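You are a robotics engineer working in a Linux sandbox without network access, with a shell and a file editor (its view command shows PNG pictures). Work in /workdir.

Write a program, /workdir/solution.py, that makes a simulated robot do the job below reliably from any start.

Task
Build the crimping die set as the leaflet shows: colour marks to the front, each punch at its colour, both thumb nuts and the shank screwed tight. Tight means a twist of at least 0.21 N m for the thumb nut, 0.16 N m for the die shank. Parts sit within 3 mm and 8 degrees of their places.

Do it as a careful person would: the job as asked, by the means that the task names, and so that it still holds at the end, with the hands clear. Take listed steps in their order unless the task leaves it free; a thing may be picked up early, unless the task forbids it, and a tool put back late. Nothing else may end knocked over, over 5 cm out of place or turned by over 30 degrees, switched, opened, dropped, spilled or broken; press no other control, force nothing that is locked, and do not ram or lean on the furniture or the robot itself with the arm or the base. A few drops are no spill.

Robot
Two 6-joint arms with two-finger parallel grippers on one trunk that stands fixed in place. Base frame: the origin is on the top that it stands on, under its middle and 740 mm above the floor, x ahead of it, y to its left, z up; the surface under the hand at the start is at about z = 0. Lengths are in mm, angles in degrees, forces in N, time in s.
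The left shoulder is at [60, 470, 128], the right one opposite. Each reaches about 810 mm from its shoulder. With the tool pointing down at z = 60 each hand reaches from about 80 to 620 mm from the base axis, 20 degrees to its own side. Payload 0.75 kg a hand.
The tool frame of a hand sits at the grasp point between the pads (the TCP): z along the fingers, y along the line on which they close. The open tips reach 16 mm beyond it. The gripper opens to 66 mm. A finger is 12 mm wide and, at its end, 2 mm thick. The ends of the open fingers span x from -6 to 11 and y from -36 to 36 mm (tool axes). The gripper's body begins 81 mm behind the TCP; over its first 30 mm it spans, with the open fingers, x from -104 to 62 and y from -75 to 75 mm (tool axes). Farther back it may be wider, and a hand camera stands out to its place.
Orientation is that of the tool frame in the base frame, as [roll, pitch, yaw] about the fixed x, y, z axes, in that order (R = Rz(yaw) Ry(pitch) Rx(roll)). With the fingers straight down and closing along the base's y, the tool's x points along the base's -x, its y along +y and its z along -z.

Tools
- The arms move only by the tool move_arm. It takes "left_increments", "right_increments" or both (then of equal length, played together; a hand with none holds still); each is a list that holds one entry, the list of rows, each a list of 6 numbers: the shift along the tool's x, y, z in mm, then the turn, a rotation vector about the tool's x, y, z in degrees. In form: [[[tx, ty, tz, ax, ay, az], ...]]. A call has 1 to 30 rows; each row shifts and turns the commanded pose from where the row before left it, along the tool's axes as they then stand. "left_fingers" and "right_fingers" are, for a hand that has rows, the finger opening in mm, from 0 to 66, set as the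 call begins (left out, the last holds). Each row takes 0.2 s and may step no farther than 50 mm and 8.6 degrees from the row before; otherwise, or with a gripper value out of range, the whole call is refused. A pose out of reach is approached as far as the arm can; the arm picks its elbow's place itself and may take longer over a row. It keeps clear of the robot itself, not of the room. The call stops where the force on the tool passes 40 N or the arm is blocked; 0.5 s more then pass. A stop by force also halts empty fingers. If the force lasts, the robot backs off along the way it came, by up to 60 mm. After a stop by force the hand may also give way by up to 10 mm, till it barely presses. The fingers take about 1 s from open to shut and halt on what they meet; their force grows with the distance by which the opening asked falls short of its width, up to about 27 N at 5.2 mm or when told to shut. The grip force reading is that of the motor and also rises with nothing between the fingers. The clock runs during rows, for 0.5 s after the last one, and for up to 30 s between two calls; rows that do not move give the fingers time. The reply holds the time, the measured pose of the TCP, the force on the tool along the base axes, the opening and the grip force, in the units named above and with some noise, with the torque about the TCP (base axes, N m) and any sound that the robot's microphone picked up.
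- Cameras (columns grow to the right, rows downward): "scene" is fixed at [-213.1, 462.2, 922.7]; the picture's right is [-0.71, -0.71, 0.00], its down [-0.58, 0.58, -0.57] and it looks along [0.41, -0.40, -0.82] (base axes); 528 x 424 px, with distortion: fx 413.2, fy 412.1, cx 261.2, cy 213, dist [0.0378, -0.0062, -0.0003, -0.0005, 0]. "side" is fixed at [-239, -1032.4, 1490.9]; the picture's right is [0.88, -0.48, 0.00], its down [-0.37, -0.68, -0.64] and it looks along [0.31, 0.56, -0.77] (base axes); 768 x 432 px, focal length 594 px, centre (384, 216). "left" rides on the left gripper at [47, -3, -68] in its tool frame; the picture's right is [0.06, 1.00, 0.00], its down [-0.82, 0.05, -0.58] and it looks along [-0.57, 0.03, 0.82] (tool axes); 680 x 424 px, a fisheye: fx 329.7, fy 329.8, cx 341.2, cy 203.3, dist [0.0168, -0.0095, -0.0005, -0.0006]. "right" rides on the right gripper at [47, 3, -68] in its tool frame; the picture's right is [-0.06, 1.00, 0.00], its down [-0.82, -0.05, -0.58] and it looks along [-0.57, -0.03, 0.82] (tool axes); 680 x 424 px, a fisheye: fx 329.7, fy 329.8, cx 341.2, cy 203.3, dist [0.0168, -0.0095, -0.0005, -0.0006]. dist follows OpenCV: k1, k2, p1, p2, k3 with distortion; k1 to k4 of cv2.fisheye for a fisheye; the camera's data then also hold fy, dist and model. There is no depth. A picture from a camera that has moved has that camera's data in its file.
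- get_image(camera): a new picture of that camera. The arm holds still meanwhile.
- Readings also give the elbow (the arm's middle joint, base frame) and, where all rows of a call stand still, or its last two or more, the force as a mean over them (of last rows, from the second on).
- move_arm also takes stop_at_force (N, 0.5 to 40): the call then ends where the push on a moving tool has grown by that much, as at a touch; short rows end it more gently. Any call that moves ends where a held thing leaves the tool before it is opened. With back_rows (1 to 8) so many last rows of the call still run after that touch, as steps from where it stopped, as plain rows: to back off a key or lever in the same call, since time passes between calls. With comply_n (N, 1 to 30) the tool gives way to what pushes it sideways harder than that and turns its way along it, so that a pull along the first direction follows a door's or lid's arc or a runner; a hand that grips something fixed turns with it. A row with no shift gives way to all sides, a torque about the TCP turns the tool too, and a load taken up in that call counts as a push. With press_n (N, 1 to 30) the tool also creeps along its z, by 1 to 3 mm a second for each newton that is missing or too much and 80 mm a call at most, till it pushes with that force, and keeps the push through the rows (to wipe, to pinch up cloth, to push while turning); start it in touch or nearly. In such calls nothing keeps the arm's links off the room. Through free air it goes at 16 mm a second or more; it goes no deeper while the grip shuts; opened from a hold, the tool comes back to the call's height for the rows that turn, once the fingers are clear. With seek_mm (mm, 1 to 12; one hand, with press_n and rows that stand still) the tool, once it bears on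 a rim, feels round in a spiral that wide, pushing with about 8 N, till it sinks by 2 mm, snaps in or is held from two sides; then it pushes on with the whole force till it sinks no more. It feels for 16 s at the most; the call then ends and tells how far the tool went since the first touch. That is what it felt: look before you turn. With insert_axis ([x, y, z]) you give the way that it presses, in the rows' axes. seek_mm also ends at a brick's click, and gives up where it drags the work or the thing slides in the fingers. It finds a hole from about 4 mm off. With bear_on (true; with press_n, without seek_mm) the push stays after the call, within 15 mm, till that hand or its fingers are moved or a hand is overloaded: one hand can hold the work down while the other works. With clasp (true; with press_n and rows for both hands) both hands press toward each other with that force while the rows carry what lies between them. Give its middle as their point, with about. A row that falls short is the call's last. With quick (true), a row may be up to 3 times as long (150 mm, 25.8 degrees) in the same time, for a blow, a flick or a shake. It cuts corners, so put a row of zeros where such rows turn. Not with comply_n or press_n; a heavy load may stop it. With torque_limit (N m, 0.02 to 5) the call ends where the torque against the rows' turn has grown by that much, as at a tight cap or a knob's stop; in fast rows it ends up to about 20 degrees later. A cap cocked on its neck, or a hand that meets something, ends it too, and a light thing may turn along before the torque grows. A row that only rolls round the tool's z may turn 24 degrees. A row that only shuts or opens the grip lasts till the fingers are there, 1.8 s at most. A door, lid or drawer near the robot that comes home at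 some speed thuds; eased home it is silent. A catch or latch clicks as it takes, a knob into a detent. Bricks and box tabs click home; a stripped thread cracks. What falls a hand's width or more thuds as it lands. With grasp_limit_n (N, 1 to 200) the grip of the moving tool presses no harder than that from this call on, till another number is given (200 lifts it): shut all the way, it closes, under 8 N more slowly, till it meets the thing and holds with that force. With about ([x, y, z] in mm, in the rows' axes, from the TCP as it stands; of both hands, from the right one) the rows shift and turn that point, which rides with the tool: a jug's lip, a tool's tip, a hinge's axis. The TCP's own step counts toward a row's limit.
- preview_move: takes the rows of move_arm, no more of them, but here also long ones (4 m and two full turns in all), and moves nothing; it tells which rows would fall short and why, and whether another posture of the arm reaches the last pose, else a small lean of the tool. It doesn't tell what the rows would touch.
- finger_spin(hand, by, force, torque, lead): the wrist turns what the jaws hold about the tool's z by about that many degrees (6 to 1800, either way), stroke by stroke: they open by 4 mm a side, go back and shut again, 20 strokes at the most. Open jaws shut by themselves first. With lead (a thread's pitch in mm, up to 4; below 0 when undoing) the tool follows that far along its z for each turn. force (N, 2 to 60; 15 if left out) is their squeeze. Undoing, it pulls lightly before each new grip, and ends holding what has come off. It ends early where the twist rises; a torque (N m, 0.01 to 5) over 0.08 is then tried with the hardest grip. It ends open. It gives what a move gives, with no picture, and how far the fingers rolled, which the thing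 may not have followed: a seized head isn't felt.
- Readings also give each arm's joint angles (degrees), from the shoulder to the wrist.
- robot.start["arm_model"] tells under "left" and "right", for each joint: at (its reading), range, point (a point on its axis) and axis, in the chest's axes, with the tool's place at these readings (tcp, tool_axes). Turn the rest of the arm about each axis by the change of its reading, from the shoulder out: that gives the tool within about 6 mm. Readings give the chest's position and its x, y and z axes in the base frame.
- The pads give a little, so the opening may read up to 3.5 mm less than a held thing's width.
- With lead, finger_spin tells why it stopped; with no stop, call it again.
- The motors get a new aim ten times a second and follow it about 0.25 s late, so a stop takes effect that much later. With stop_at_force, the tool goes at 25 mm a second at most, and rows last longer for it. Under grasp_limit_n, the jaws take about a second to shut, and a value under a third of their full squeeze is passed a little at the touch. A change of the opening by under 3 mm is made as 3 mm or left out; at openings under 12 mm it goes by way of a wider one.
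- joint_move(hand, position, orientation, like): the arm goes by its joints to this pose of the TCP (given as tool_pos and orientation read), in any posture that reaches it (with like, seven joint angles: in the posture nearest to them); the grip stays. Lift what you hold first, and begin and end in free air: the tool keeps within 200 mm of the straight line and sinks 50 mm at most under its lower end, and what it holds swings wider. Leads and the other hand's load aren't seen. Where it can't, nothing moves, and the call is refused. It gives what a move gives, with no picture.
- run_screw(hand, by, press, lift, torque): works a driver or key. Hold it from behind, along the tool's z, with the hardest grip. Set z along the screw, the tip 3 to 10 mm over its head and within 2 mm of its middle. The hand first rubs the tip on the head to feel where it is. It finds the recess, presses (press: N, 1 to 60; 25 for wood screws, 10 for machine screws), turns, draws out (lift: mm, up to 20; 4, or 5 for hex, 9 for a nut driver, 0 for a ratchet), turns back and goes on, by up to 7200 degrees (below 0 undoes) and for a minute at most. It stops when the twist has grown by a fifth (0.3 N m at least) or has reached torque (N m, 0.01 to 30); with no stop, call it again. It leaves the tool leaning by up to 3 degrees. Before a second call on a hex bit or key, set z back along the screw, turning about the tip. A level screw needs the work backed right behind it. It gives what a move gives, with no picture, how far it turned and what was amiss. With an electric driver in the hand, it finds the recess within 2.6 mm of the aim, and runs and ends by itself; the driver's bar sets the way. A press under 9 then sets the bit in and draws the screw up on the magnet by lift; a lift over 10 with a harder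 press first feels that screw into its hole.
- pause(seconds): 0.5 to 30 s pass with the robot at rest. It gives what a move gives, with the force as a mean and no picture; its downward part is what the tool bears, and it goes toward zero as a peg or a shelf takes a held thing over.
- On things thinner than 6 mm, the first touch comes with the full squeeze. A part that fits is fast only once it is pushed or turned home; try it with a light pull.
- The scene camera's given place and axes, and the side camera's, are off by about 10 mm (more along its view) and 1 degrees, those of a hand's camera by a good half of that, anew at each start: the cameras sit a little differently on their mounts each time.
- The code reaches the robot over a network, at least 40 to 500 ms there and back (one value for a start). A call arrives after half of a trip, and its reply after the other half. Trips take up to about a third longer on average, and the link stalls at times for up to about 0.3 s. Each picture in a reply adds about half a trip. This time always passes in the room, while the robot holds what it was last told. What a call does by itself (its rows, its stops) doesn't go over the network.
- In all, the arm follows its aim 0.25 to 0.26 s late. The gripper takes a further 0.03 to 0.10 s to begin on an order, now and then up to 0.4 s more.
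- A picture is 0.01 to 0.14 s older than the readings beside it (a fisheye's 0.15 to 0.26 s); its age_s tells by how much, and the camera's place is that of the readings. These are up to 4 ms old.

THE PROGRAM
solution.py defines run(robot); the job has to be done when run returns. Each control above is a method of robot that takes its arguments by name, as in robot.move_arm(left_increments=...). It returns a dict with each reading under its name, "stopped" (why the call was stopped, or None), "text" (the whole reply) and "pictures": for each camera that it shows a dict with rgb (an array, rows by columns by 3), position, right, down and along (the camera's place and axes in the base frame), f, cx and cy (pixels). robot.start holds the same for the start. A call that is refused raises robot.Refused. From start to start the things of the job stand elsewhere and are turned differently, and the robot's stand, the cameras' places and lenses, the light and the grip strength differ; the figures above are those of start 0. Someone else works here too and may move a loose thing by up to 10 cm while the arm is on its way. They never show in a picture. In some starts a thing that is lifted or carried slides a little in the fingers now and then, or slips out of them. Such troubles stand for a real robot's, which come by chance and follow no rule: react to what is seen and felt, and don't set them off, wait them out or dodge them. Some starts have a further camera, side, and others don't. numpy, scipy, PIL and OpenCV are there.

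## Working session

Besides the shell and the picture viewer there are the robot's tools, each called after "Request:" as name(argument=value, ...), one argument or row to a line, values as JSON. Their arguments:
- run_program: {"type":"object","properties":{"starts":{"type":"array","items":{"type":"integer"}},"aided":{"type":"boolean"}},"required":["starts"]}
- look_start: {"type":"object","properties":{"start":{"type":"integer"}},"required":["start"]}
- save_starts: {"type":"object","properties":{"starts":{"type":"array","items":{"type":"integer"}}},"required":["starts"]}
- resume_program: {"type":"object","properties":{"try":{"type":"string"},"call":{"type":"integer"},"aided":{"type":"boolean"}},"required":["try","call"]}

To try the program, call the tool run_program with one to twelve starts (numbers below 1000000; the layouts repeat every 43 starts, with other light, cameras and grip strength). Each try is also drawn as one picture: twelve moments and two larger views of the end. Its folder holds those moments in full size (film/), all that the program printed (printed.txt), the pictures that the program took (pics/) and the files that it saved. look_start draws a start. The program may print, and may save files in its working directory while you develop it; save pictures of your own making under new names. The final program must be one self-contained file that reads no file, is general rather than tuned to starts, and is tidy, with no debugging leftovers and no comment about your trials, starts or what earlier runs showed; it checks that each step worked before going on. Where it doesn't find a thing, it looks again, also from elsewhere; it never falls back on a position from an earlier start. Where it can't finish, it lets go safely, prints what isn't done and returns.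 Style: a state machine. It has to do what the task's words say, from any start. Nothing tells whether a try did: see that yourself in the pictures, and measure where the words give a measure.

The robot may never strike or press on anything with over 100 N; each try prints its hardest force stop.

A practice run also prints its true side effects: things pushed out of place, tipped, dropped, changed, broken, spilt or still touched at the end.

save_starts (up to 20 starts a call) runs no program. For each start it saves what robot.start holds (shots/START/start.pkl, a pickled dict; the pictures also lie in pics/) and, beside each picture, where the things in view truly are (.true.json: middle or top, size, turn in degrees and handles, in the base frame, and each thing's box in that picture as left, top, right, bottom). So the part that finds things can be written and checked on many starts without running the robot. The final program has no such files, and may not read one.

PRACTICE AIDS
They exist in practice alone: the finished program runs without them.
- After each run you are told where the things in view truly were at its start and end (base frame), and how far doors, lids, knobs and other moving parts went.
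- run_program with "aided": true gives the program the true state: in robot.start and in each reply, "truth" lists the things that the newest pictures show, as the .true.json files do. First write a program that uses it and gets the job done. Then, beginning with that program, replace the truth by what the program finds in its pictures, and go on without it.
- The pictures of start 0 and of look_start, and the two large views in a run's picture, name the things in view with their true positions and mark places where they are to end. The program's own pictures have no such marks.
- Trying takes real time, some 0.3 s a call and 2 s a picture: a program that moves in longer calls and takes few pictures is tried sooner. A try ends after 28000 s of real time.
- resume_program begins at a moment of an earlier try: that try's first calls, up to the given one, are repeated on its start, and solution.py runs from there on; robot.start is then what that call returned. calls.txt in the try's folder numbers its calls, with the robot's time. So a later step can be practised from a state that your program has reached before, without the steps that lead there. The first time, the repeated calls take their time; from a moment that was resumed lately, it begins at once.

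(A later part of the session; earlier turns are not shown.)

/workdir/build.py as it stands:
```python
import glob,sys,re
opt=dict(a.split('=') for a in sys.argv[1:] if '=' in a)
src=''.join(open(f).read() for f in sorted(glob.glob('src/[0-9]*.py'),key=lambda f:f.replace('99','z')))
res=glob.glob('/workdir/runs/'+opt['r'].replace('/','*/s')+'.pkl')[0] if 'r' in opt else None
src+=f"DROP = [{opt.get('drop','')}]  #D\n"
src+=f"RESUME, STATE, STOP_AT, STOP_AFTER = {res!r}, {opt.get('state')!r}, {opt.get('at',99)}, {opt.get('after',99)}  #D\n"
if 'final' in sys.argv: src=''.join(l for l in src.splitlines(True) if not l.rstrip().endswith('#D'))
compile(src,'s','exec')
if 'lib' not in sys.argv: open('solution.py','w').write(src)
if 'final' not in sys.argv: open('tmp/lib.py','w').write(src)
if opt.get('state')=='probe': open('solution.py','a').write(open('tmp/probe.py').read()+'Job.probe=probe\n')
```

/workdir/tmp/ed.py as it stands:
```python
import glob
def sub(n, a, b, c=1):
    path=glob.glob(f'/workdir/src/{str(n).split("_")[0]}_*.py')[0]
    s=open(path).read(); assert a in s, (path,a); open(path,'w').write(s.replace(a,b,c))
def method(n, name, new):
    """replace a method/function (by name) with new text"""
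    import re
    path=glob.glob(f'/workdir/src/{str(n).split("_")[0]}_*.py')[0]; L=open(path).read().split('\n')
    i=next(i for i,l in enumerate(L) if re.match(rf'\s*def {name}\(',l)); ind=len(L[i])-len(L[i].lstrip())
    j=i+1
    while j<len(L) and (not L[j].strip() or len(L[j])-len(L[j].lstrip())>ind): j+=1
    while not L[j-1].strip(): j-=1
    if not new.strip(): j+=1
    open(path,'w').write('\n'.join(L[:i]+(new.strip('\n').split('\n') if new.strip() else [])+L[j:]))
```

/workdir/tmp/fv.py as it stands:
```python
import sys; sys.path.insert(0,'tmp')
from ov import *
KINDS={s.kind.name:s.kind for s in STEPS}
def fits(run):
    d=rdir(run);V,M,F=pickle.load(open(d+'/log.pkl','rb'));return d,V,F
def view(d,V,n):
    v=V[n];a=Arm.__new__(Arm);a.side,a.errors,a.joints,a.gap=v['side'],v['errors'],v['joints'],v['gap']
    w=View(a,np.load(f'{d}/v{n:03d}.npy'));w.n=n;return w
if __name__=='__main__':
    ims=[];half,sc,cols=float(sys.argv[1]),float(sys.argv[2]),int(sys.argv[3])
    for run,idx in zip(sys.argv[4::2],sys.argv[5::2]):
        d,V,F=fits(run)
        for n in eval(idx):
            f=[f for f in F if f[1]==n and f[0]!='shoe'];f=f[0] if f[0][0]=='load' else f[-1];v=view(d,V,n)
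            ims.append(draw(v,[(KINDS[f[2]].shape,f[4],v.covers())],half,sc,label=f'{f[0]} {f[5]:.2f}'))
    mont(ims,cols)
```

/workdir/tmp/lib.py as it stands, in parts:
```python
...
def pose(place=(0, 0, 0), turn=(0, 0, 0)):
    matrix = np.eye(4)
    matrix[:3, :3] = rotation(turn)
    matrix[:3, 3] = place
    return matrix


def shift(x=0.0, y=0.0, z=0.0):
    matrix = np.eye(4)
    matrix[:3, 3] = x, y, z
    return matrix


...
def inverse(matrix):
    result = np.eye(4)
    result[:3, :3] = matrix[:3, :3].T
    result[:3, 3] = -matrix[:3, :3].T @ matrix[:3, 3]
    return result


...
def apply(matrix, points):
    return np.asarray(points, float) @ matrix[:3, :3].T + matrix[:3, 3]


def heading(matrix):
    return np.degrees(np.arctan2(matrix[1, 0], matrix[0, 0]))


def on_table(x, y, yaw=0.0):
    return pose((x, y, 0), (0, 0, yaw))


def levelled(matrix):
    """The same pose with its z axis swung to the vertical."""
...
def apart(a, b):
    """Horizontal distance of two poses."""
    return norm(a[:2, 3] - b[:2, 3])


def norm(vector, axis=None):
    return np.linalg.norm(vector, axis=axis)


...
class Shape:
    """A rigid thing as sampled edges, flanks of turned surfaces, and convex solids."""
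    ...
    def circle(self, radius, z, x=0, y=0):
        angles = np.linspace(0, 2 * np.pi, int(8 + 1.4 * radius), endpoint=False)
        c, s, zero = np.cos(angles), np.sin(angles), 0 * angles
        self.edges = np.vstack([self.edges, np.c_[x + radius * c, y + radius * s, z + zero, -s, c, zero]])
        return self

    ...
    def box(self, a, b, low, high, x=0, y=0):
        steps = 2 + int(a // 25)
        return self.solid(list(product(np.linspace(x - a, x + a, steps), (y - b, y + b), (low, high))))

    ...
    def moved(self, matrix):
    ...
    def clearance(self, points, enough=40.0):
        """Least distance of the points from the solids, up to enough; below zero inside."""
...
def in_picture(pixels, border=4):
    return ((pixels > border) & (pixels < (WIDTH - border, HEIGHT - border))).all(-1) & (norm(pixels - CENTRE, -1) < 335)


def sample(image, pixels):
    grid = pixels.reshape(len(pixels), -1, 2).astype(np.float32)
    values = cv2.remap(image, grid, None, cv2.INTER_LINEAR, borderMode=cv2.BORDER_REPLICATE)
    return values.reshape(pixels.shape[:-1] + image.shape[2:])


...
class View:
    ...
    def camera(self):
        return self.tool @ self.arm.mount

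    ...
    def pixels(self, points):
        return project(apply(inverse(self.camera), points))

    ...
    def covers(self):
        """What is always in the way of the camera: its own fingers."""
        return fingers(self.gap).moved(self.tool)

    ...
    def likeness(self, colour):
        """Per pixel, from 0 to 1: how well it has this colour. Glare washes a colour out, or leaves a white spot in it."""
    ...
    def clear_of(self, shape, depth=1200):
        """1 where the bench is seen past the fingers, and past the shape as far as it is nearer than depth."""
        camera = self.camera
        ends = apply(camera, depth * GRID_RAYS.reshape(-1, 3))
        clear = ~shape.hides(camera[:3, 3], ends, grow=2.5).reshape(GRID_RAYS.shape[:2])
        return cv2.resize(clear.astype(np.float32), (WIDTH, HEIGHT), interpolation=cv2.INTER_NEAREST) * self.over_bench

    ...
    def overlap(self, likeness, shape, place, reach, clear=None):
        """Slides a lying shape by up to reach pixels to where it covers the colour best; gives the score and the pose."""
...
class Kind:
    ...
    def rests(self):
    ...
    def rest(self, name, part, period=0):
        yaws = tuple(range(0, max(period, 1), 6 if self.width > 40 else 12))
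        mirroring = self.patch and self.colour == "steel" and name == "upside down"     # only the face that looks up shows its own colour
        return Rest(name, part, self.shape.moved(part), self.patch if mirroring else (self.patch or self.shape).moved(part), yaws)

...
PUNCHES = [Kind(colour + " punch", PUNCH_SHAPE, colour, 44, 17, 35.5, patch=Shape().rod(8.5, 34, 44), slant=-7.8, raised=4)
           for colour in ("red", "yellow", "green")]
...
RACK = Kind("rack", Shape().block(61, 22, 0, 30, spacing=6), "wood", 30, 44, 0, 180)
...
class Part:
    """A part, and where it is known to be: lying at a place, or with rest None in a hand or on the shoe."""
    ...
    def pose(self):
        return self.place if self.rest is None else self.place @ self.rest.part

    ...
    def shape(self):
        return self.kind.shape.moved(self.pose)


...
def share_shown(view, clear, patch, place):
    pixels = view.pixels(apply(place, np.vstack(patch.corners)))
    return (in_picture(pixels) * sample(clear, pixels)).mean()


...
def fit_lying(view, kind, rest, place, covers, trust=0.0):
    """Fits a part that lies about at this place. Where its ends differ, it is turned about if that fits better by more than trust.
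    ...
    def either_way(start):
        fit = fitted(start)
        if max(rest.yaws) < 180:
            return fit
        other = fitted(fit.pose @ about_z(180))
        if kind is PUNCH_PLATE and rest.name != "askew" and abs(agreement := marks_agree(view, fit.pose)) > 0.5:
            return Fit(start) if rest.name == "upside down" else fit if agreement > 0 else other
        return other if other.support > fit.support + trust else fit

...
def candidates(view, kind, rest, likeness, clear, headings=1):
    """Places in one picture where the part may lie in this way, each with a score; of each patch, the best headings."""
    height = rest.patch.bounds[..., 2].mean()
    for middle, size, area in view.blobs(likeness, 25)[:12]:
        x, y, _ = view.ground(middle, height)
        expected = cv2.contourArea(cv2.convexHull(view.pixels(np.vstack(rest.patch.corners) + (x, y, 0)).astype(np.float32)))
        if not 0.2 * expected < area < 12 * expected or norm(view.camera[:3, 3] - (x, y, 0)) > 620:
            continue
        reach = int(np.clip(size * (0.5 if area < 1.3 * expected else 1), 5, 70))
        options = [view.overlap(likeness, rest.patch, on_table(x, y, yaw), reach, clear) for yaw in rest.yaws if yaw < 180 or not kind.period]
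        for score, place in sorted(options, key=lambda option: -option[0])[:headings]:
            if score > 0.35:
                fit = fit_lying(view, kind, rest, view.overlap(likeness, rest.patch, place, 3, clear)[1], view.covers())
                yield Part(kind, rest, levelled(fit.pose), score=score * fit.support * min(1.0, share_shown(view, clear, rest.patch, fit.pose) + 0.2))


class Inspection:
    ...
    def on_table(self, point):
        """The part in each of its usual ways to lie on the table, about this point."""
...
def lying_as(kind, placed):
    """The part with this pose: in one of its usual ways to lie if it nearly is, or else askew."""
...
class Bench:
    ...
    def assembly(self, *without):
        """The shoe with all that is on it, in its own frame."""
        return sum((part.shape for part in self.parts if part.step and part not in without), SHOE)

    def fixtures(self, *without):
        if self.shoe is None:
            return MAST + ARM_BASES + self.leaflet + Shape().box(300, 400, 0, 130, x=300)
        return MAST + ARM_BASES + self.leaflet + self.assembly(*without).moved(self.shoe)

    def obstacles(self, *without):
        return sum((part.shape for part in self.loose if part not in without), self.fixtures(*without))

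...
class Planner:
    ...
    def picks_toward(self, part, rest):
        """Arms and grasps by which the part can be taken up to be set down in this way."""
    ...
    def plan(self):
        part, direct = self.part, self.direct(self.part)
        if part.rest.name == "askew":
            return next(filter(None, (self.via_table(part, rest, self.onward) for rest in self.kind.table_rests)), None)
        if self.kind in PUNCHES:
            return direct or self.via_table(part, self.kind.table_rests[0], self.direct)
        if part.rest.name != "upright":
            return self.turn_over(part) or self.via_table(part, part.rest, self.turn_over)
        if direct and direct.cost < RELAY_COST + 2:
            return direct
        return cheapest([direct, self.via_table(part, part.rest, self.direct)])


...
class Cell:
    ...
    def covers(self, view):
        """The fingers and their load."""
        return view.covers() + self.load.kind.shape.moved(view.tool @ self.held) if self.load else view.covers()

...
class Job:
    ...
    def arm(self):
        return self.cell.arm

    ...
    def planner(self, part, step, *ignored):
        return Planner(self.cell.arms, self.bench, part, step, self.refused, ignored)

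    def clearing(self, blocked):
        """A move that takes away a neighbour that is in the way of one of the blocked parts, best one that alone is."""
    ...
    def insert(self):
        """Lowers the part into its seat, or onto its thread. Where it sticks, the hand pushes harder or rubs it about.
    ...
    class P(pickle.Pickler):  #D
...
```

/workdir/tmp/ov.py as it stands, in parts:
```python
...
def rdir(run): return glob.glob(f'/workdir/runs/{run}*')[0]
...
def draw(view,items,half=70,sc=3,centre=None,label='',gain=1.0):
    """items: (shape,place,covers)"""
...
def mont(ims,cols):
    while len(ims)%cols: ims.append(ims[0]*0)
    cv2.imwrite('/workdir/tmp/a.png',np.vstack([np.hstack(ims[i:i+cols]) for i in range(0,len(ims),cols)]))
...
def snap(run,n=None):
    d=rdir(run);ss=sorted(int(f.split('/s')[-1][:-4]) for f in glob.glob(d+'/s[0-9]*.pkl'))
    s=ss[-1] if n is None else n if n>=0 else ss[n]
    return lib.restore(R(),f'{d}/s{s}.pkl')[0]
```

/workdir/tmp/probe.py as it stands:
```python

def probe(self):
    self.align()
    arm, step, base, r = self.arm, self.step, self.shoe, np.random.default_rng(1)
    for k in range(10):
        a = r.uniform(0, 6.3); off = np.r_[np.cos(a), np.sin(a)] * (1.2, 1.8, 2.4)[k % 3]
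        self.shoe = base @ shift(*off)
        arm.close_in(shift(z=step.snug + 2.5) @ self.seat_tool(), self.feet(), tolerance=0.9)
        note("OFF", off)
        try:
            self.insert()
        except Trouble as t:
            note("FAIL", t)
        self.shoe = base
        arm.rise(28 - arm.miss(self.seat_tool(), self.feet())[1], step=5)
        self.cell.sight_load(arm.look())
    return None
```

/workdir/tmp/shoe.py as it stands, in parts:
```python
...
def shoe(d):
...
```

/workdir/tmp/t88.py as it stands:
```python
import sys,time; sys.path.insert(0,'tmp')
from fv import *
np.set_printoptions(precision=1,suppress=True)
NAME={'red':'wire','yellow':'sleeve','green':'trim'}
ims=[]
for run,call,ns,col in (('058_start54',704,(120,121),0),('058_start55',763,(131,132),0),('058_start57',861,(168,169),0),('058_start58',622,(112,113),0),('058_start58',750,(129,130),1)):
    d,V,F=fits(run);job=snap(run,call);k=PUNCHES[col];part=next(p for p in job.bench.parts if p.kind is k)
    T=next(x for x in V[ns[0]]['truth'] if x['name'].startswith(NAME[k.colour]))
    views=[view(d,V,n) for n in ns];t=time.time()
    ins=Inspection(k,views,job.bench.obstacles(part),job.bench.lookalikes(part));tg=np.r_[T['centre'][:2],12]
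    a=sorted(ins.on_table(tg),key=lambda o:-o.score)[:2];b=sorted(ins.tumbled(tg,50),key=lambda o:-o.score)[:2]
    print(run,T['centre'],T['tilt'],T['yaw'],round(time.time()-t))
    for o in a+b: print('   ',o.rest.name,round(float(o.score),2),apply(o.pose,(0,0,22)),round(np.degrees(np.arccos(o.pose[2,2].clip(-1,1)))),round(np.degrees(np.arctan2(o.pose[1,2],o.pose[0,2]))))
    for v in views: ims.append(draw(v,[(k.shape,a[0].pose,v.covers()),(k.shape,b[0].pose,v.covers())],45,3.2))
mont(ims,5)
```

View /workdir/tmp/a.png

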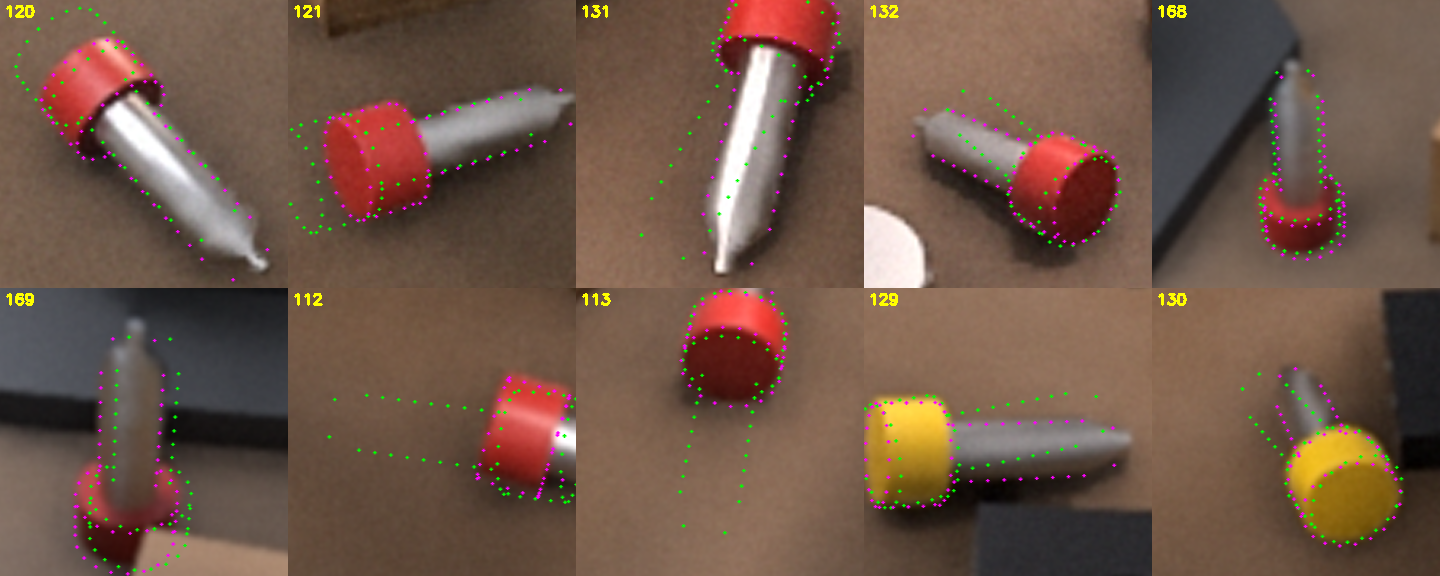

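```bash
cd /workdir/tmp && cat > e.py <<'E'
from ed import *
sub('4b','''        for score, place in sorted(options, key=lambda option: -option[0])[:headings]:
            if score > 0.35:
                fit = fit_lying(view, kind, rest, view.overlap(likeness, rest.patch, place, 3, clear)[1], view.covers())
                yield Part(kind, rest, levelled(fit.pose), score=score * fit.support * min(1.0, share_shown(view, clear, rest.patch, fit.pose) + 0.2))
''','''        parts = []
        for score, place in sorted(options, key=lambda option: -option[0])[:None if kind in PUNCHES else headings]:     # a head shows no heading
            if score > 0.35:
                fit = fit_lying(view, kind, rest, view.overlap(likeness, rest.patch, place, 3, clear)[1], view.covers())
                shown = min(1.0, share_shown(view, clear, rest.patch, fit.pose) + 0.2)
                parts.append(Part(kind, rest, levelled(fit.pose), score=score * fit.support * shown))
        yield from sorted(parts, key=lambda part: -part.score)[:headings]
''')
sub('4b','''        if max(rest.yaws) < 180:
            return fit''','''        if max(rest.yaws) < 180 or kind in PUNCHES:
            return fit''')
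E
python e.py; cd ..; python build.py lib; python tmp/t88.py; cat > tmp/t89.py <<'E'
import sys,time; sys.path.insert(0,'tmp')
from fv import *
np.set_printoptions(precision=1,suppress=True)
for run,col in (('058_start58',1),('058_start57',0)):
    d=rdir(run);job=snap(run,-3);k=PUNCHES[col];part=next(p for p in job.bench.parts if p.kind is k)
    print(run,part.rest.name,apply(part.pose,(0,0,22)),part.pose[:3,2],apply(inverse(job.bench.shoe),part.place[:3,3]),job.bench.shoe[:2,3])
    q=lying_as(k,part.pose)
    if run[-1]=='7': q=Part(k,k.rests[2],on_table(160.5,-393.3,0))
    part.rest,part.place,part.cramped=q.rest,q.place,False;job.refused.clear();print(q.rest.name)
    for cr in (False,True):
        part.cramped=cr;t=time.time();m=job.planner(part,job.step).plan()
        print(cr,m and (m.arm.side,m.cost,m.rest and m.rest.name,m.target[:3,3],(part.pose@m.grasp)[:3,2],(m.target@m.grasp)[:3,2]),round(time.time()-t))
    print([(p.kind.name,p.rest.name,p.place[:2,3]) for p in job.bench.loose])
E
python tmp/t89.py; grep -n "== " runs/058_start54/notes.txt | sed -n '/t=1122/,+1p'; python - <<'E'
import sys; sys.path.insert(0,'/workdir/tmp')
from fv import *
d,V,F=fits('058_start54');print([(x['centre'],x['tilt']) for x in V[-1]['truth'] if 'sleeve' in x['name']],len(V))
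E
```

```text
058_start54 [280.0, -443.0, 7.0] 82 111.0 19
    lying 0.52 [ 285.  -435.9    5.6] 82 -160
    lying 0.46 [ 277.6 -441.3    8. ] 82 -167
    lying 0.53 [ 285.4 -439.8    7. ] 82 -167
    lying 0.53 [ 285.4 -439.8    7. ] 82 -167
058_start55 [263.0, -422.0, 7.0] 82 9.0 14
    lying 0.62 [ 267.8 -423.7    5.7] 82 128
    lying 0.55 [ 265.9 -425.3    5.4] 82 120
    lying 0.59 [ 267.8 -422.8    7. ] 82 128
    lying 0.59 [ 267.8 -422.9    7. ] 82 128
058_start57 [157.0, -391.0, 22.0] 180 5.0 19
    upside down 0.4 [ 160.5 -393.3   21.1] 180 -122
    upside down 0.39 [ 161.5 -395.3   21.3] 180 -160
    upside down 0.38 [ 163.5 -393.4   22. ] 180 -143
    upside down 0.38 [ 163.5 -393.4   22. ] 180 -144
058_start58 [147.0, -211.0, 7.0] 82 24.0 14
    lying 0.6 [ 151.2 -214.4    5.5] 82 110
    lying 0.55 [ 152.4 -213.1    6.3] 82 115
    lying 0.56 [ 150.  -212.3    7. ] 82 109
    lying 0.56 [ 150.  -212.3    7. ] 82 109
058_start58 [158.0, -103.0, 7.0] 82 33.0 9
    lying 0.6 [ 163.1 -103.3    7.4] 82 -69
    lying 0.57 [ 161.4 -104.2    7.5] 82 -62
    lying 0.57 [ 162.5 -104.2    7. ] 82 -66
    lying 0.57 [ 162.5 -104.2    7. ] 82 -66
058_start58 askew [331.5 193.6   4.9] [0.6 0.8 0.2] [ -61.7 -131.3    0. ] [192. 154.]
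lying
False ('left', np.float64(5.481194334378708), None, array([192., 154.,  55.]), array([-0.3, -0.4, -0.8]), array([-0.7,  0.1, -0.7])) 0
True ('left', np.float64(5.481194334378708), None, array([192., 154.,  55.]), array([-0.3, -0.4, -0.8]), array([-0.7,  0.1, -0.7])) 0
[('yellow punch', 'lying', array([331.5, 193.6])), ('green punch', 'upright', array([ 201.9, -211.6])), ('top plate', 'upright', array([271.1, -65.9])), ('thumb nut', 'upright', array([ 435.7, -203.5])), ('thumb nut', 'upright', array([ 338.2, -206.7])), ('shank', 'lying', array([ 275.9, -309.8])), ('rack', 'upright', array([ 206.2, -197. ]))]
058_start57 askew [ 163.4 -393.5   22.5] [-0.1 -0.1 -1. ] [171.6 209.8   0. ] [ 298.6 -158.5]
upside down
False None 0
True None 0
[('red punch', 'upside down', array([ 160.5, -393.3])), ('yellow punch', 'upright', array([ 363.9, -330.9])), ('green punch', 'upright', array([ 155.7, -307.3])), ('top plate', 'upright', array([ 461.9, -228.4])), ('thumb nut', 'upright', array([ 406.1, -384.4])), ('thumb nut', 'upright', array([ 329.1, -268.2])), ('shank', 'lying', array([ 286.4, -500.5])), ('rack', 'upright', array([ 158.4, -309.5]))]
484:== choose t=1122 calls=859
485:== search t=1122 calls=859
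[([310.0, -261.0, 22.0], 180)] 319
```

```bash
cd /workdir/tmp && cat > e.py <<'E'
from ed import *
sub(7,'''        if self.kind in PUNCHES:
            return direct or''','''        if self.kind in PUNCHES and part.rest.name != "upside down":
            return direct or''')
E
python e.py; cd ..; python build.py lib; cat > tmp/t90.py <<'E'
import sys,time; sys.path.insert(0,'tmp')
from fv import *
np.set_printoptions(precision=1,suppress=True)
r=np.random.default_rng(1)
for run,col in (('058_start57',0),('058_start54',1)):
    d=rdir(run);job=snap(run,-3);k=PUNCHES[col];part=next(p for p in job.bench.parts if p.kind is k);job.refused.clear()
    spots=[(160.5,-393.3),(310,-261)][col:col+1]
    while len(spots)<10:
        s=r.uniform((60,-450),(500,300))
        if job.bench.obstacles(part).clearance(np.array([[*s,8]]))>14: spots.append(s)
    for s in spots:
      for rest in (k.rests[2],k.rests[1]):
        part.rest,part.place=rest,on_table(*s,r.uniform(0,360))
        for cr in (False,True):
            part.cramped=cr;t=time.time();m=job.planner(part,job.step).plan()
            if m: break
        print(np.array(s),round(job.bench.obstacles(part).clearance(np.array([[*s,8]]),99)),rest.name,cr,m and (m.arm.side,round(m.cost),m.rest and m.rest.name,np.degrees(np.arccos([-(part.pose@m.grasp)[2,2],-(m.target@m.grasp)[2,2]])).round()),round(time.time()-t),flush=True)
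E
python tmp/t90.py
```

```text
[ 160.5 -393.3] 22 upside down False ('right', 28, 'upside down', array([12., 12.])) 2
[ 160.5 -393.3] 22 lying True None 0
[285.2 262.8] 99 upside down False ('left', 11, 'lying', array([52., 38.])) 0
[285.2 262.8] 99 lying False ('left', 0, None, array([34., 48.])) 0
[123.4 261.5] 99 upside down False ('left', 11, 'lying', array([52., 38.])) 0
[123.4 261.5] 99 lying False ('left', 0, None, array([34., 48.])) 0
[ 424.2 -143.1] 15 upside down False ('right', 14, 'lying', array([52., 38.])) 0
[ 424.2 -143.1] 15 lying True None 0
[ 301.8 -429.3] 39 upside down False ('right', 11, 'lying', array([56., 34.])) 0
[ 301.8 -429.3] 39 lying False ('right', 11, 'lying', array([0., 8.])) 1
[391.5 -46.4] 44 upside down False ('right', 11, 'lying', array([56., 34.])) 0
[391.5 -46.4] 44 lying False ('right', 11, 'lying', array([12.,  4.])) 1
[205.1 141.3] 99 upside down False ('right', 11, 'lying', array([52., 38.])) 0
[205.1 141.3] 99 lying False ('left', 0, None, array([34., 48.])) 0
[ 119.  -147.7] 66 upside down False ('right', 11, 'lying', array([56., 34.])) 0
[ 119.  -147.7] 66 lying False ('right', 11, 'lying', array([12.,  4.])) 1
[ 390.2 -239.7] 43 upside down False ('right', 12, 'lying', array([52., 38.])) 0
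[ 390.2 -239.7] 43 lying False ('right', 2, None, array([34., 48.])) 0
[273.5 285.6] 99 upside down False ('left', 11, 'lying', array([52., 38.])) 0
[273.5 285.6] 99 lying False ('left', 0, None, array([34., 48.])) 0
[ 310 -261] 16 upside down False ('right', 18, 'lying', array([56., 34.])) 0
[ 310 -261] 16 lying True ('right', 19, 'lying', array([0., 0.])) 1
[429.5 -67.9] 55 upside down False ('right', 17, 'lying', array([56., 34.])) 0
[429.5 -67.9] 55 lying False ('right', 15, 'lying', array([0., 8.])) 0
[284.8 114.8] 66 upside down False ('left', 16, 'lying', array([52., 38.])) 0
[284.8 114.8] 66 lying False ('left', 16, 'lying', array([0., 8.])) 1
[125.1 164.7] 99 upside down False ('left', 16, 'lying', array([52., 38.])) 0
[125.1 164.7] 99 lying False ('left', 9, None, array([34., 48.])) 0
[360.6 140.3] 95 upside down False ('left', 16, 'lying', array([52., 38.])) 0
[360.6 140.3] 95 lying False ('left', 10, None, array([34., 48.])) 0
[144.3 151.8] 99 upside down False ('left', 16, 'lying', array([52., 38.])) 0
[144.3 151.8] 99 lying False ('left', 9, None, array([34., 48.])) 0
[436.3 196. ] 96 upside down False ('left', 16, 'lying', array([52., 38.])) 0
[436.3 196. ] 96 lying False ('left', 16, 'lying', array([0., 8.])) 1
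[445.7 -96.1] 24 upside down False ('left', 16, 'lying', array([52., 38.])) 0
[445.7 -96.1] 24 lying False ('right', 16, 'lying', array([0., 8.])) 1
[ 180.6 -444.7] 19 upside down True ('right', 60, 'lying', array([52., 38.])) 0
[ 180.6 -444.7] 19 lying True None 0
[344.1  89.9] 44 upside down False ('left', 16, 'lying', array([52., 38.])) 1
[344.1  89.9] 44 lying False ('left', 9, None, array([34., 48.])) 0
```

```bash
cd /workdir && cat > tmp/t91.py <<'E'
import sys,time; sys.path.insert(0,'tmp')
from fv import *
np.set_printoptions(precision=1,suppress=True)
r=np.random.default_rng(2)
res=[]
for run in ('058_start57','058_start54','058_start58','058_start56'):
    d=rdir(run);ss=sorted(int(f.split('/s')[-1][:-4]) for f in glob.glob(d+'/s[0-9]*.pkl'))
    job=next(j for j in (snap(run,s) for s in ss[50:]) if j.step.kind is PUNCHES[0]);k=PUNCHES[0];part=next(p for p in job.bench.parts if p.kind is k);job.refused.clear()
    rack=job.bench.parts[-1]
    if rack.rest is None: rack.rest,rack.place=RACK.rests[0],on_table(158.7,-309.2,127.5)
    n=0
    while n<14:
        s=rack.place[:2,3]+r.uniform(-100,100,2)
        part.rest,part.place=k.rests[1],on_table(*s,r.uniform(0,360))
        c=job.bench.obstacles(part).clearance(part.shape.cloud,60)
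        if c<1: continue
        n+=1
        for cr in (False,True):
            part.cramped=cr;t=time.time();P=job.planner(part,job.step);m=P.plan()
            if m: break
        cl=None if m else bool(job.clearing([part]))
        res.append(bool(m or cl))
        if not m: print(run,apply(inverse(rack.place),part.place[:3,3])[:2],round(heading(inverse(rack.place)@part.place)),s,round(c),'picks',len(P.picks_toward(part,part.rest)),'clearing',cl,flush=True)
print(np.mean(res),len(res))
E
python tmp/t91.py
```

```text
058_start57 [-36.4  55.3] -3 [ 137.  -371.7] 10 picks 0 clearing False
058_start57 [-85.9  17.1] -90 [ 197.5 -387.8] 16 picks 0 clearing False
0.9642857142857143 56
```

```bash
cd /workdir && python build.py drop=110,111,112,114,115,116 && cp -r src tmp/src_059
```

```text
(no output)
```

Request:
run_program(
  starts=[54,55,57,58,59],
  aided=true,
)

```text
start 54: the program ran to its end; ended at 1448 s after 1088 calls; force stops 0; side effects: none; picture: runs/059_start54/film.png
truly, at the start (base frame, mm): die shoe middle [312.0, -67.0, 63.0], turned 87.0 degrees; anvil middle [325.0, 254.0, 12.0], turned 136.0 degrees; strip guide middle [133.0, -49.0, 10.0], turned 21.0 degrees; stop post middle [366.0, 157.0, 20.0], turned 16.0 degrees; die spring middle [548.0, 144.0, 25.0], turned -124.0 degrees; guide bush middle [349.0, 371.0, 14.0], turned 117.0 degrees; strip guide middle [315.0, 191.0, 10.0], turned -8.0 degrees; stop post middle [210.0, -117.0, 20.0], turned 54.0 degrees; die spring middle [407.0, 231.0, 25.0], turned -180.0 degrees; guide bush middle [79.0, 289.0, 14.0], turned -136.0 degrees; punch plate middle [419.0, 96.0, 6.0], turned -92.0 degrees; wire punch middle [283.0, -384.0, 26.0], turned -83.0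 degrees; sleeve punch middle [273.0, -301.0, 26.0], turned -82.0 degrees; trim punch middle [278.0, -342.0, 26.0], turned -82.0 degrees; top plate middle [432.0, -230.0, 11.0], turned -77.0 degrees; thumb nut middle [240.0, -225.0, 8.0], turned -36.0 degrees
truly, at the end (base frame, mm): die shoe middle [312.0, -67.0, 63.0], turned 87.0 degrees; anvil middle [312.0, -67.0, 34.0], turned -93.0 degrees; strip guide middle [275.0, -64.0, 32.0], turned 86.0 degrees; stop post middle [310.0, -114.0, 42.0], turned -35.0 degrees; die spring middle [309.0, -143.0, 47.0], turned -95.0 degrees; guide bush middle [317.0, 9.0, 86.0], turned 86.0 degrees; strip guide middle [350.0, -69.0, 32.0], turned 87.0 degrees; stop post middle [315.0, -18.0, 42.0], turned 68.0 degrees; die spring middle [317.0, 10.0, 47.0], turned 120.0 degrees; guide bush middle [308.0, -142.0, 86.0], turned -152.0 degrees; punch plate middle [314.0, -66.0, 83.0], turned 87.0 degrees; wire punch middle [313.0, -90.0, 77.0], turned -128.0 degrees; sleeve punch middle [314.0, -65.0, 77.0], turned -168.0 degrees; trim punch middle [171.0, -155.0, 7.0], turned -8.0 degrees; top plate middle [446.0, -152.0, 11.0], turned -77.0 degrees; thumb nut middle [240.0, -225.0, 8.0], turned -36.0 degrees
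lift: DROP red punch
lift: DROP yellow punch
lift: DROP green punch
set_down: the right arm was stopped on its way
put_down: no place to put the green punch down
put_down: no place to put the green punch down
put_down: no place to put the green punch down
put_down: no place to put the green punch down
put_down: no place to put the green punch down
put_down: no place to put the green punch down
Not done: green punch, top plate, thumb nut, thumb nut, shank

start 55: the program ran to its end; ended at 2453 s after 1341 calls; force stops 0; side effects: none; picture: runs/059_start55/film.png
truly, at the start (base frame, mm): die shoe middle [216.0, -154.0, 63.0], turned -75.0 degrees; anvil middle [17.0, -100.0, 12.0], turned 40.0 degrees; strip guide middle [265.0, 196.0, 10.0], turned 59.0 degrees; stop post middle [314.0, 345.0, 20.0], turned 180.0 degrees; die spring middle [275.0, 110.0, 25.0], turned 24.0 degrees; guide bush middle [350.0, 229.0, 14.0], turned -15.0 degrees; strip guide middle [181.0, 155.0, 10.0], turned 174.0 degrees; stop post middle [120.0, 260.0, 20.0], turned -141.0 degrees; die spring middle [208.0, 216.0, 25.0], turned -88.0 degrees; guide bush middle [111.0, 209.0, 14.0], turned 57.0 degrees; punch plate middle [370.0, 19.0, 6.0], turned 90.0 degrees; wire punch middle [198.0, -451.0, 26.0], turned -78.0 degrees; sleeve punch middle [181.0, -368.0, 26.0], turned -78.0 degrees; trim punch middle [189.0, -410.0, 26.0], turned -78.0 degrees; top plate middle [345.0, -237.0, 11.0], turned -97.0 degrees; thumb nut middle [260.0, -313.0, 8.0], turned -85.0 degrees
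truly, at the end (base frame, mm): die shoe middle [216.0, -154.0, 63.0], turned -75.0 degrees; anvil middle [216.0, -154.0, 34.0], turned 106.0 degrees; strip guide middle [179.0, -164.0, 32.0], turned 105.0 degrees; stop post middle [203.0, -108.0, 42.0], turned 122.0 degrees; die spring middle [196.0, -81.0, 47.0], turned 14.0 degrees; guide bush middle [196.0, -80.0, 86.0], turned -37.0 degrees; strip guide middle [252.0, -144.0, 32.0], turned 106.0 degrees; stop post middle [229.0, -200.0, 42.0], turned 131.0 degrees; die spring middle [235.0, -227.0, 47.0], turned -108.0 degrees; guide bush middle [236.0, -227.0, 86.0], turned 15.0 degrees; punch plate middle [216.0, -152.0, 83.0], turned -75.0 degrees; wire punch middle [210.0, -129.0, 77.0], turned -135.0 degrees; sleeve punch middle [107.0, -335.0, 22.0], turned -158.0 degrees; trim punch middle [190.0, -410.0, 26.0], turned -80.0 degrees; top plate middle [345.0, -237.0, 11.0], turned -97.0 degrees; thumb nut middle [260.0, -313.0, 8.0], turned -85.0 degrees
lift: the left arm was stopped
lift: DROP red punch
lift: DROP yellow punch
search: the yellow punch was not found
search: the yellow punch was not found
search: the yellow punch was not found
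search: the yellow punch was not found
search: the yellow punch was not found
search: the yellow punch was not found
search: the yellow punch was not found
Not done: yellow punch, green punch, top plate, thumb nut, thumb nut, shank

start 57: the program ran to its end; ended at 1120 s after 820 calls; force stops 0; side effects: none; picture: runs/059_start57/film.png
truly, at the start (base frame, mm): die shoe middle [292.0, -154.0, 63.0], turned -170.0 degrees; anvil middle [438.0, 194.0, 12.0], turned -167.0 degrees; strip guide middle [418.0, 340.0, 10.0], turned -156.0 degrees; stop post middle [151.0, 210.0, 20.0], turned 34.0 degrees; die spring middle [538.0, 280.0, 25.0], turned 164.0 degrees; guide bush middle [254.0, 338.0, 14.0], turned 88.0 degrees; strip guide middle [172.0, -13.0, 10.0], turned 20.0 degrees; stop post middle [209.0, 123.0, 20.0], turned -170.0 degrees; die spring middle [206.0, 222.0, 25.0], turned -95.0 degrees; guide bush middle [288.0, 117.0, 14.0], turned 58.0 degrees; punch plate middle [396.0, 34.0, 6.0], turned -98.0 degrees; wire punch middle [178.0, -339.0, 26.0], turned -52.0 degrees; sleeve punch middle [359.0, -326.0, 22.0], turned 33.0 degrees; trim punch middle [152.0, -306.0, 26.0], turned -52.0 degrees; top plate middle [454.0, -220.0, 11.0], turned -90.0 degrees; thumb nut middle [323.0, -265.0, 8.0], turned 160.0 degrees
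truly, at the end (base frame, mm): die shoe middle [292.0, -154.0, 63.0], turned -170.0 degrees; anvil middle [292.0, -155.0, 34.0], turned 10.0 degrees; strip guide middle [286.0, -117.0, 32.0], turned 10.0 degrees; stop post middle [245.0, -163.0, 42.0], turned 101.0 degrees; die spring middle [218.0, -167.0, 47.0], turned 55.0 degrees; guide bush middle [367.0, -141.0, 86.0], turned 7.0 degrees; strip guide middle [299.0, -192.0, 32.0], turned 10.0 degrees; stop post middle [339.0, -146.0, 42.0], turned 125.0 degrees; die spring middle [367.0, -141.0, 47.0], turned -171.0 degrees; guide bush middle [218.0, -167.0, 86.0], turned 37.0 degrees; punch plate middle [293.0, -154.0, 83.0], turned -170.0 degrees; wire punch middle [168.0, -254.0, 7.0], turned 29.0 degrees; sleeve punch middle [359.0, -326.0, 22.0], turned 33.0 degrees; trim punch middle [152.0, -306.0, 26.0], turned -52.0 degrees; top plate middle [454.0, -220.0, 11.0], turned -90.0 degrees; thumb nut middle [323.0, -265.0, 8.0], turned 160.0 degrees
approach: the strip guide is not where it was
lift: DROP red punch
choose: no way to move the red punch
choose: no way to move the red punch
choose: no way to move the red punch
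choose: no way to move the red punch
choose: no way to move the red punch
choose: no way to move the red punch
choose: no way to move the red punch
Not done: red punch, yellow punch, green punch, top plate, thumb nut, thumb nut, shank

start 58: the program ran to its end; ended at 3319 s after 1806 calls; force stops 0; side effects: none; picture: runs/059_start58/film.png
truly, at the start (base frame, mm): die shoe middle [185.0, 152.0, 63.0], turned 131.0 degrees; anvil middle [155.0, 344.0, 12.0], turned -52.0 degrees; strip guide middle [301.0, 316.0, 10.0], turned 148.0 degrees; stop post middle [362.0, 391.0, 20.0], turned -125.0 degrees; die spring middle [412.0, 395.0, 25.0], turned -96.0 degrees; guide bush middle [388.0, 238.0, 14.0], turned 100.0 degrees; strip guide middle [340.0, 70.0, 10.0], turned 46.0 degrees; stop post middle [475.0, 425.0, 20.0], turned 113.0 degrees; die spring middle [477.0, 314.0, 25.0], turned -128.0 degrees; guide bush middle [237.0, 312.0, 14.0], turned 169.0 degrees; punch plate middle [467.0, 91.0, 6.0], turned -101.0 degrees; wire punch middle [188.0, -249.0, 26.0], turned -106.0 degrees; sleeve punch middle [211.0, -168.0, 26.0], turned -106.0 degrees; trim punch middle [200.0, -209.0, 26.0], turned -106.0 degrees; top plate middle [266.0, -64.0, 11.0], turned 11.0 degrees; thumb nut middle [432.0, -201.0, 8.0], turned -109.0 degrees
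truly, at the end (base frame, mm): die shoe middle [185.0, 152.0, 63.0], turned 131.0 degrees; anvil middle [185.0, 151.0, 34.0], turned -49.0 degrees; strip guide middle [214.0, 176.0, 32.0], turned 131.0 degrees; stop post middle [154.0, 187.0, 42.0], turned -3.0 degrees; die spring middle [136.0, 209.0, 47.0], turned -133.0 degrees; guide bush middle [235.0, 95.0, 86.0], turned 79.0 degrees; strip guide middle [157.0, 126.0, 32.0], turned 131.0 degrees; stop post middle [217.0, 115.0, 42.0], turned 63.0 degrees; die spring middle [236.0, 94.0, 47.0], turned -164.0 degrees; guide bush middle [135.0, 209.0, 86.0], turned 167.0 degrees; punch plate middle [186.0, 153.0, 83.0], turned 131.0 degrees; wire punch middle [202.0, 134.0, 77.0], turned 93.0 degrees; trim punch middle [170.0, 171.0, 77.0], turned -112.0 degrees; top plate middle [186.0, 152.0, 110.0], turned -49.0 degrees; thumb nut middle [135.0, 209.0, 117.0], turned -47.0 degrees; thumb nut middle [235.0, 94.0, 117.0], turned -125.0 degrees
lift: DROP red punch
lift: DROP yellow punch
lift: DROP green punch
lift: the right arm was stopped
lift: DROP thumb nut
lift: DROP thumb nut
lift: DROP shank
lift: the left arm was stopped
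The die set is built.

start 59: the program ran to its end; ended at 2952 s after 1857 calls; force stops 0; side effects: none; picture: runs/059_start59/film.png
truly, at the start (base frame, mm): die shoe middle [206.0, -79.0, 63.0], turned -163.0 degrees; anvil middle [276.0, 409.0, 12.0], turned 174.0 degrees; strip guide middle [111.0, 284.0, 10.0], turned 101.0 degrees; stop post middle [129.0, 169.0, 20.0], turned -19.0 degrees; die spring middle [175.0, 361.0, 25.0], turned 82.0 degrees; guide bush middle [24.0, 90.0, 14.0], turned -105.0 degrees; strip guide middle [238.0, 56.0, 10.0], turned 108.0 degrees; stop post middle [195.0, 126.0, 20.0], turned -159.0 degrees; die spring middle [219.0, 237.0, 25.0], turned -47.0 degrees; guide bush middle [292.0, 328.0, 14.0], turned 161.0 degrees; punch plate middle [356.0, 154.0, 6.0], turned -84.0 degrees; wire punch middle [141.0, -284.0, 26.0], turned -105.0 degrees; sleeve punch middle [162.0, -203.0, 26.0], turned -105.0 degrees; trim punch middle [151.0, -244.0, 26.0], turned -105.0 degrees; top plate middle [368.0, -256.0, 11.0], turned -91.0 degrees; thumb nut middle [243.0, -195.0, 8.0], turned -84.0 degrees
truly, at the end (base frame, mm): die shoe middle [206.0, -79.0, 63.0], turned -163.0 degrees; anvil middle [206.0, -79.0, 34.0], turned 17.0 degrees; strip guide middle [195.0, -43.0, 32.0], turned 17.0 degrees; stop post middle [160.0, -94.0, 42.0], turned -110.0 degrees; die spring middle [134.0, -101.0, 47.0], turned -161.0 degrees; guide bush middle [134.0, -101.0, 86.0], turned -163.0 degrees; strip guide middle [217.0, -115.0, 32.0], turned 17.0 degrees; stop post middle [252.0, -65.0, 42.0], turned -72.0 degrees; die spring middle [279.0, -57.0, 47.0], turned -118.0 degrees; guide bush middle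 [279.0, -56.0, 86.0], turned 107.0 degrees; punch plate middle [206.0, -77.0, 83.0], turned -163.0 degrees; wire punch middle [229.0, -70.0, 77.0], turned 164.0 degrees; sleeve punch middle [206.0, -77.0, 77.0], turned 17.0 degrees; trim punch middle [183.0, -84.0, 77.0], turned -81.0 degrees; top plate middle [206.0, -79.0, 110.0], turned -163.0 degrees; thumb nut middle [279.0, -57.0, 117.0], turned -57.0 degrees
approach: the strip guide is not where it was
align: the left arm was stopped on its way
lift: DROP red punch
lift: DROP yellow punch
lift: the right arm was stopped
lift: DROP green punch
lift: DROP thumb nut
lift: DROP thumb nut
lift: DROP shank
The die set is built.
```

```bash
cd /workdir; sed -n '/DROP green/,$p' runs/059_start54/notes.txt | cut -c1-230 | head -90; echo; sed -n '/DROP yellow/,$p' runs/059_start55/notes.txt | cut -c1-200 | head -14; echo;  sed -n '/DROP red/,$p' runs/059_start57/notes.txt | cut -c1-200 | head -40
```

```text
TROUBLE DROP green punch
== recover t=1332 calls=1016
LOST green punch [ 302.7 -311.4  145.8] [-249.3   -0.7  145.8]
== choose t=1333 calls=1017
== search t=1333 calls=1017
found top plate upright 0.86 [ 449.7 -145.9   -0.7] 103.90
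found green punch upside down 0.44 [ 180.8 -379.9    0.4] -0.00
identify green punch [157, 158] [('lying', 0.61), ('lying', 0.61), ('lying', 0.61), ('lying', 0.6), ('lying', 0.24), ('lying', 0.21), ('lying', 0.2)]
== choose t=1358 calls=1027
== choose t=1358 calls=1027
plan green punch lying [ 166.6 -387.6] right 18.92 lying [ 172.  -109.8    4. ] [ 77.9  38.1  77.4  -8.   88.8 -10.5]
== approach t=1358 calls=1027
  part 159 green punch lying 0.94 0.55 55 [ 0.7 -0.2  0.5 -0.  -0.3 -0.8]
   close n0.1/4.6 g0.3/0.4
  part 160 green punch lying 0.95 0.56 55 [-0.2  0.1  0.4 -0.   0.2  0.1]
   close g0.7/4.1 g0.4/1.7 g0.7/-1.5
== grasp t=1379 calls=1035
   lower g0.4/12.7:3 g0.2/6.8:3 g0.4/4.2:1 g0.1/1.0:2
  gap [3.5 5.2 4.3 1.2 0.4 3.4] 15.00 16.99 33.20 [ 0.5  0.2 -0.4 -0.3  0.2  0.6]
== lift t=1385 calls=1040
  load 161 0.33 0.14 1.07 0.70 43 [  0.7  -0.   -0.9  -0.4 -27.5   0.5]
== set_down t=1392 calls=1047
STOPPED right move_arm None ['right hand out of reach, approached as far as the arm can: row 13 (row 13: joint 5 at its end (1 is at the shoulder); short by 18.0 mm and 3.0 degrees)']
TROUBLE the right arm was stopped on its way
== recover t=1396 calls=1048
== put_down t=1397 calls=1049
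TROUBLE no place to put the green punch down
== recover t=1397 calls=1049
== put_down t=1399 calls=1050
TROUBLE no place to put the green punch down
== recover t=1399 calls=1050
== put_down t=1401 calls=1051
TROUBLE no place to put the green punch down
== recover t=1401 calls=1051
== put_down t=1403 calls=1052
TROUBLE no place to put the green punch down
== recover t=1403 calls=1052
== put_down t=1405 calls=1053
TROUBLE no place to put the green punch down
== recover t=1405 calls=1053
== put_down t=1407 calls=1054
TROUBLE no place to put the green punch down
== finish t=1407 calls=1054
   lower n1.9/390.9:0 g0.4/384.4:1 g3.2/379.9:1 n0.3/373.0:1 g0.4/366.2:2 g2.4/360.5:2 g0.3/354.7:2 g1.2/349.6:1 g1.7/343.7:2 g1.1/336.6:2 g1.6/332.0:2 g0.3/326.1:1 g1.0/319.9:2 g1.2/313.4:0 g1.0/307.5:2 g1.4/301.9:1 g2.2/296.5:1 

TROUBLE DROP yellow punch
== recover t=1284 calls=919
LOST yellow punch [ 164.7 -351.7  123.2] [ 175.4 -107.   123.2]
== choose t=1285 calls=920
== search t=1285 calls=920
on shoe yellow punch [154, 155, 156, 157, 158] [('upright', 0.19, array([-0.4, -0.1, 76.9]), array([-0.,  0.,  1.]))]
found yellow punch upright 0.41 [ 276.7 -286.2    0.2] 0.00
identify yellow punch [164, 165] [('askew', 0.12), ('askew', 0.09)]
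TROUBLE the yellow punch was not found
== recover t=1470 calls=984
== choose t=1472 calls=985
== search t=1472 calls=985
on shoe yellow punch [182, 183, 184, 185, 186] [('askew', 0.25, array([-10.1,  34.2,  56.3]), array([ 0.3, -0.5, -0.8])), ('askew', 0.23, array([11.8, 39.9, 41.5]), array([-0.3,  0.9,  0.3])), ('askew
TROUBLE the yellow punch was not found

TROUBLE DROP red punch
== recover t=1084 calls=804
LOST red punch [ 168.6 -321.9  142.1] [155.2 140.2 142.1]
== choose t=1086 calls=805
== search t=1086 calls=805
found red punch lying 0.58 [ 173.9 -257.2   -1.2] -71.75
found rack upright 0.50 [ 144.3 -290.8    0.1] 127.79
identify red punch [137, 138] [('lying', 0.57), ('lying', 0.31), ('lying', 0.24), ('lying', 0.21), ('lying', 0.18), ('lying', 0.17), ('upside down', 0.15)]
== choose t=1101 calls=812
== choose t=1101 calls=812
TROUBLE no way to move the red punch
== recover t=1101 calls=812
== choose t=1105 calls=813
TROUBLE no way to move the red punch
== recover t=1105 calls=813
== choose t=1107 calls=814
TROUBLE no way to move the red punch
== recover t=1107 calls=814
== choose t=1108 calls=815
TROUBLE no way to move the red punch
== recover t=1108 calls=815
== choose t=1110 calls=816
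TROUBLE no way to move the red punch
== recover t=1110 calls=816
== choose t=1112 calls=817
TROUBLE no way to move the red punch
== recover t=1112 calls=817
== choose t=1113 calls=818
TROUBLE no way to move the red punch
== finish t=1113 calls=818
```

```bash
cd /workdir && cat > tmp/t92.py <<'E'
import sys,time; sys.path.insert(0,'tmp')
from fv import *
np.set_printoptions(precision=2,suppress=True)
ims=[];dot=Shape().box(.1,.1,0,.1).circle(.1,0)
d,V,F=fits('059_start55');job=snap('059_start55',920);p=np.array([110,-338,6.]);k=PUNCHES[1]
for n in range(149,200):
    v=view(d,V,n);px=v.pixels(p[None])
    if in_picture(px)[0] and sample(v.open_pixels,px)[0] and len(ims)<7:
        c=v.clear_of(job.bench.fixtures());l=v.likeness('yellow')*c
        print(n,round(norm(v.camera[:3,3]-p)),sample(c,px),[(r.name,round(float(q.score),2)) for r in k.rests for q in candidates(v,k,r,l,c) if apart(q.place,shift(*p))<40],[round(float(sample(t,px)[0]),2) for t in v.tint])
        ims.append(draw(v,[(dot,shift(*p),Shape())],50,2.8))
while len(ims)<7: ims.append(ims[0]*0)
d,V,F=fits('059_start57');job=snap('059_start57',-3);part=next(q for q in job.bench.parts if q.kind is PUNCHES[0])
for n in (137,138):
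    v=view(d,V,n);ims.append(draw(v,[(part.kind.shape,part.pose,Shape()),(RACK.shape,job.bench.parts[-1].pose,Shape())],140,1))
print(job.bench.obstacles(part).clearance(part.shape.cloud,60),[(q.kind.name,round(q.shape.clearance(part.shape.cloud,200))) for q in job.bench.loose],job.bench.assembly().moved(job.bench.shoe).clearance(part.shape.cloud,200))
d,V,F=fits('059_start54');f=[f for f in F if f[1]==161][0];v=view(d,V,161);ims.append(draw(v,[(PUNCHES[2].shape,f[4],v.covers())],100,1.4))
mont(ims,5)
E
python tmp/t92.py
```

```text
149 268 [1.] [('upside down', 0.38)] [-0.12, 1.02, 12.86]
150 227 [1.] [] [-0.53, 0.65, 20.84]
151 280 [1.] [] [-0.45, 0.88, 15.32]
152 303 [1.] [] [0.07, 1.05, 12.44]
153 265 [1.] [('upside down', 0.34)] [0.1, 1.34, 9.75]
157 447 [0.] [] [0.82, 0.05, 30.91]
158 427 [1.] [('upside down', 0.16)] [0.08, 0.83, 13.9]
4.096947035149292 [('red punch', -5), ('yellow punch', 154), ('green punch', 19), ('top plate', 200), ('thumb nut', 200), ('thumb nut', 124), ('shank', 200), ('rack', 4)] 25.465775551337146Traceback (most recent call last):
  File "/workdir/tmp/t92.py", line 17, in <module>
    d,V,F=fits('059_start54');f=[f for f in F if f[1]==161][0];v=view(d,V,161);ims.append(draw(v,[(PUNCHES[2].shape,f[4],v.covers())],100,1.4))
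                                ~~~~~~~~~~~~~~~~~~~~~~~~~~~^^^
IndexError: list index out of range
```

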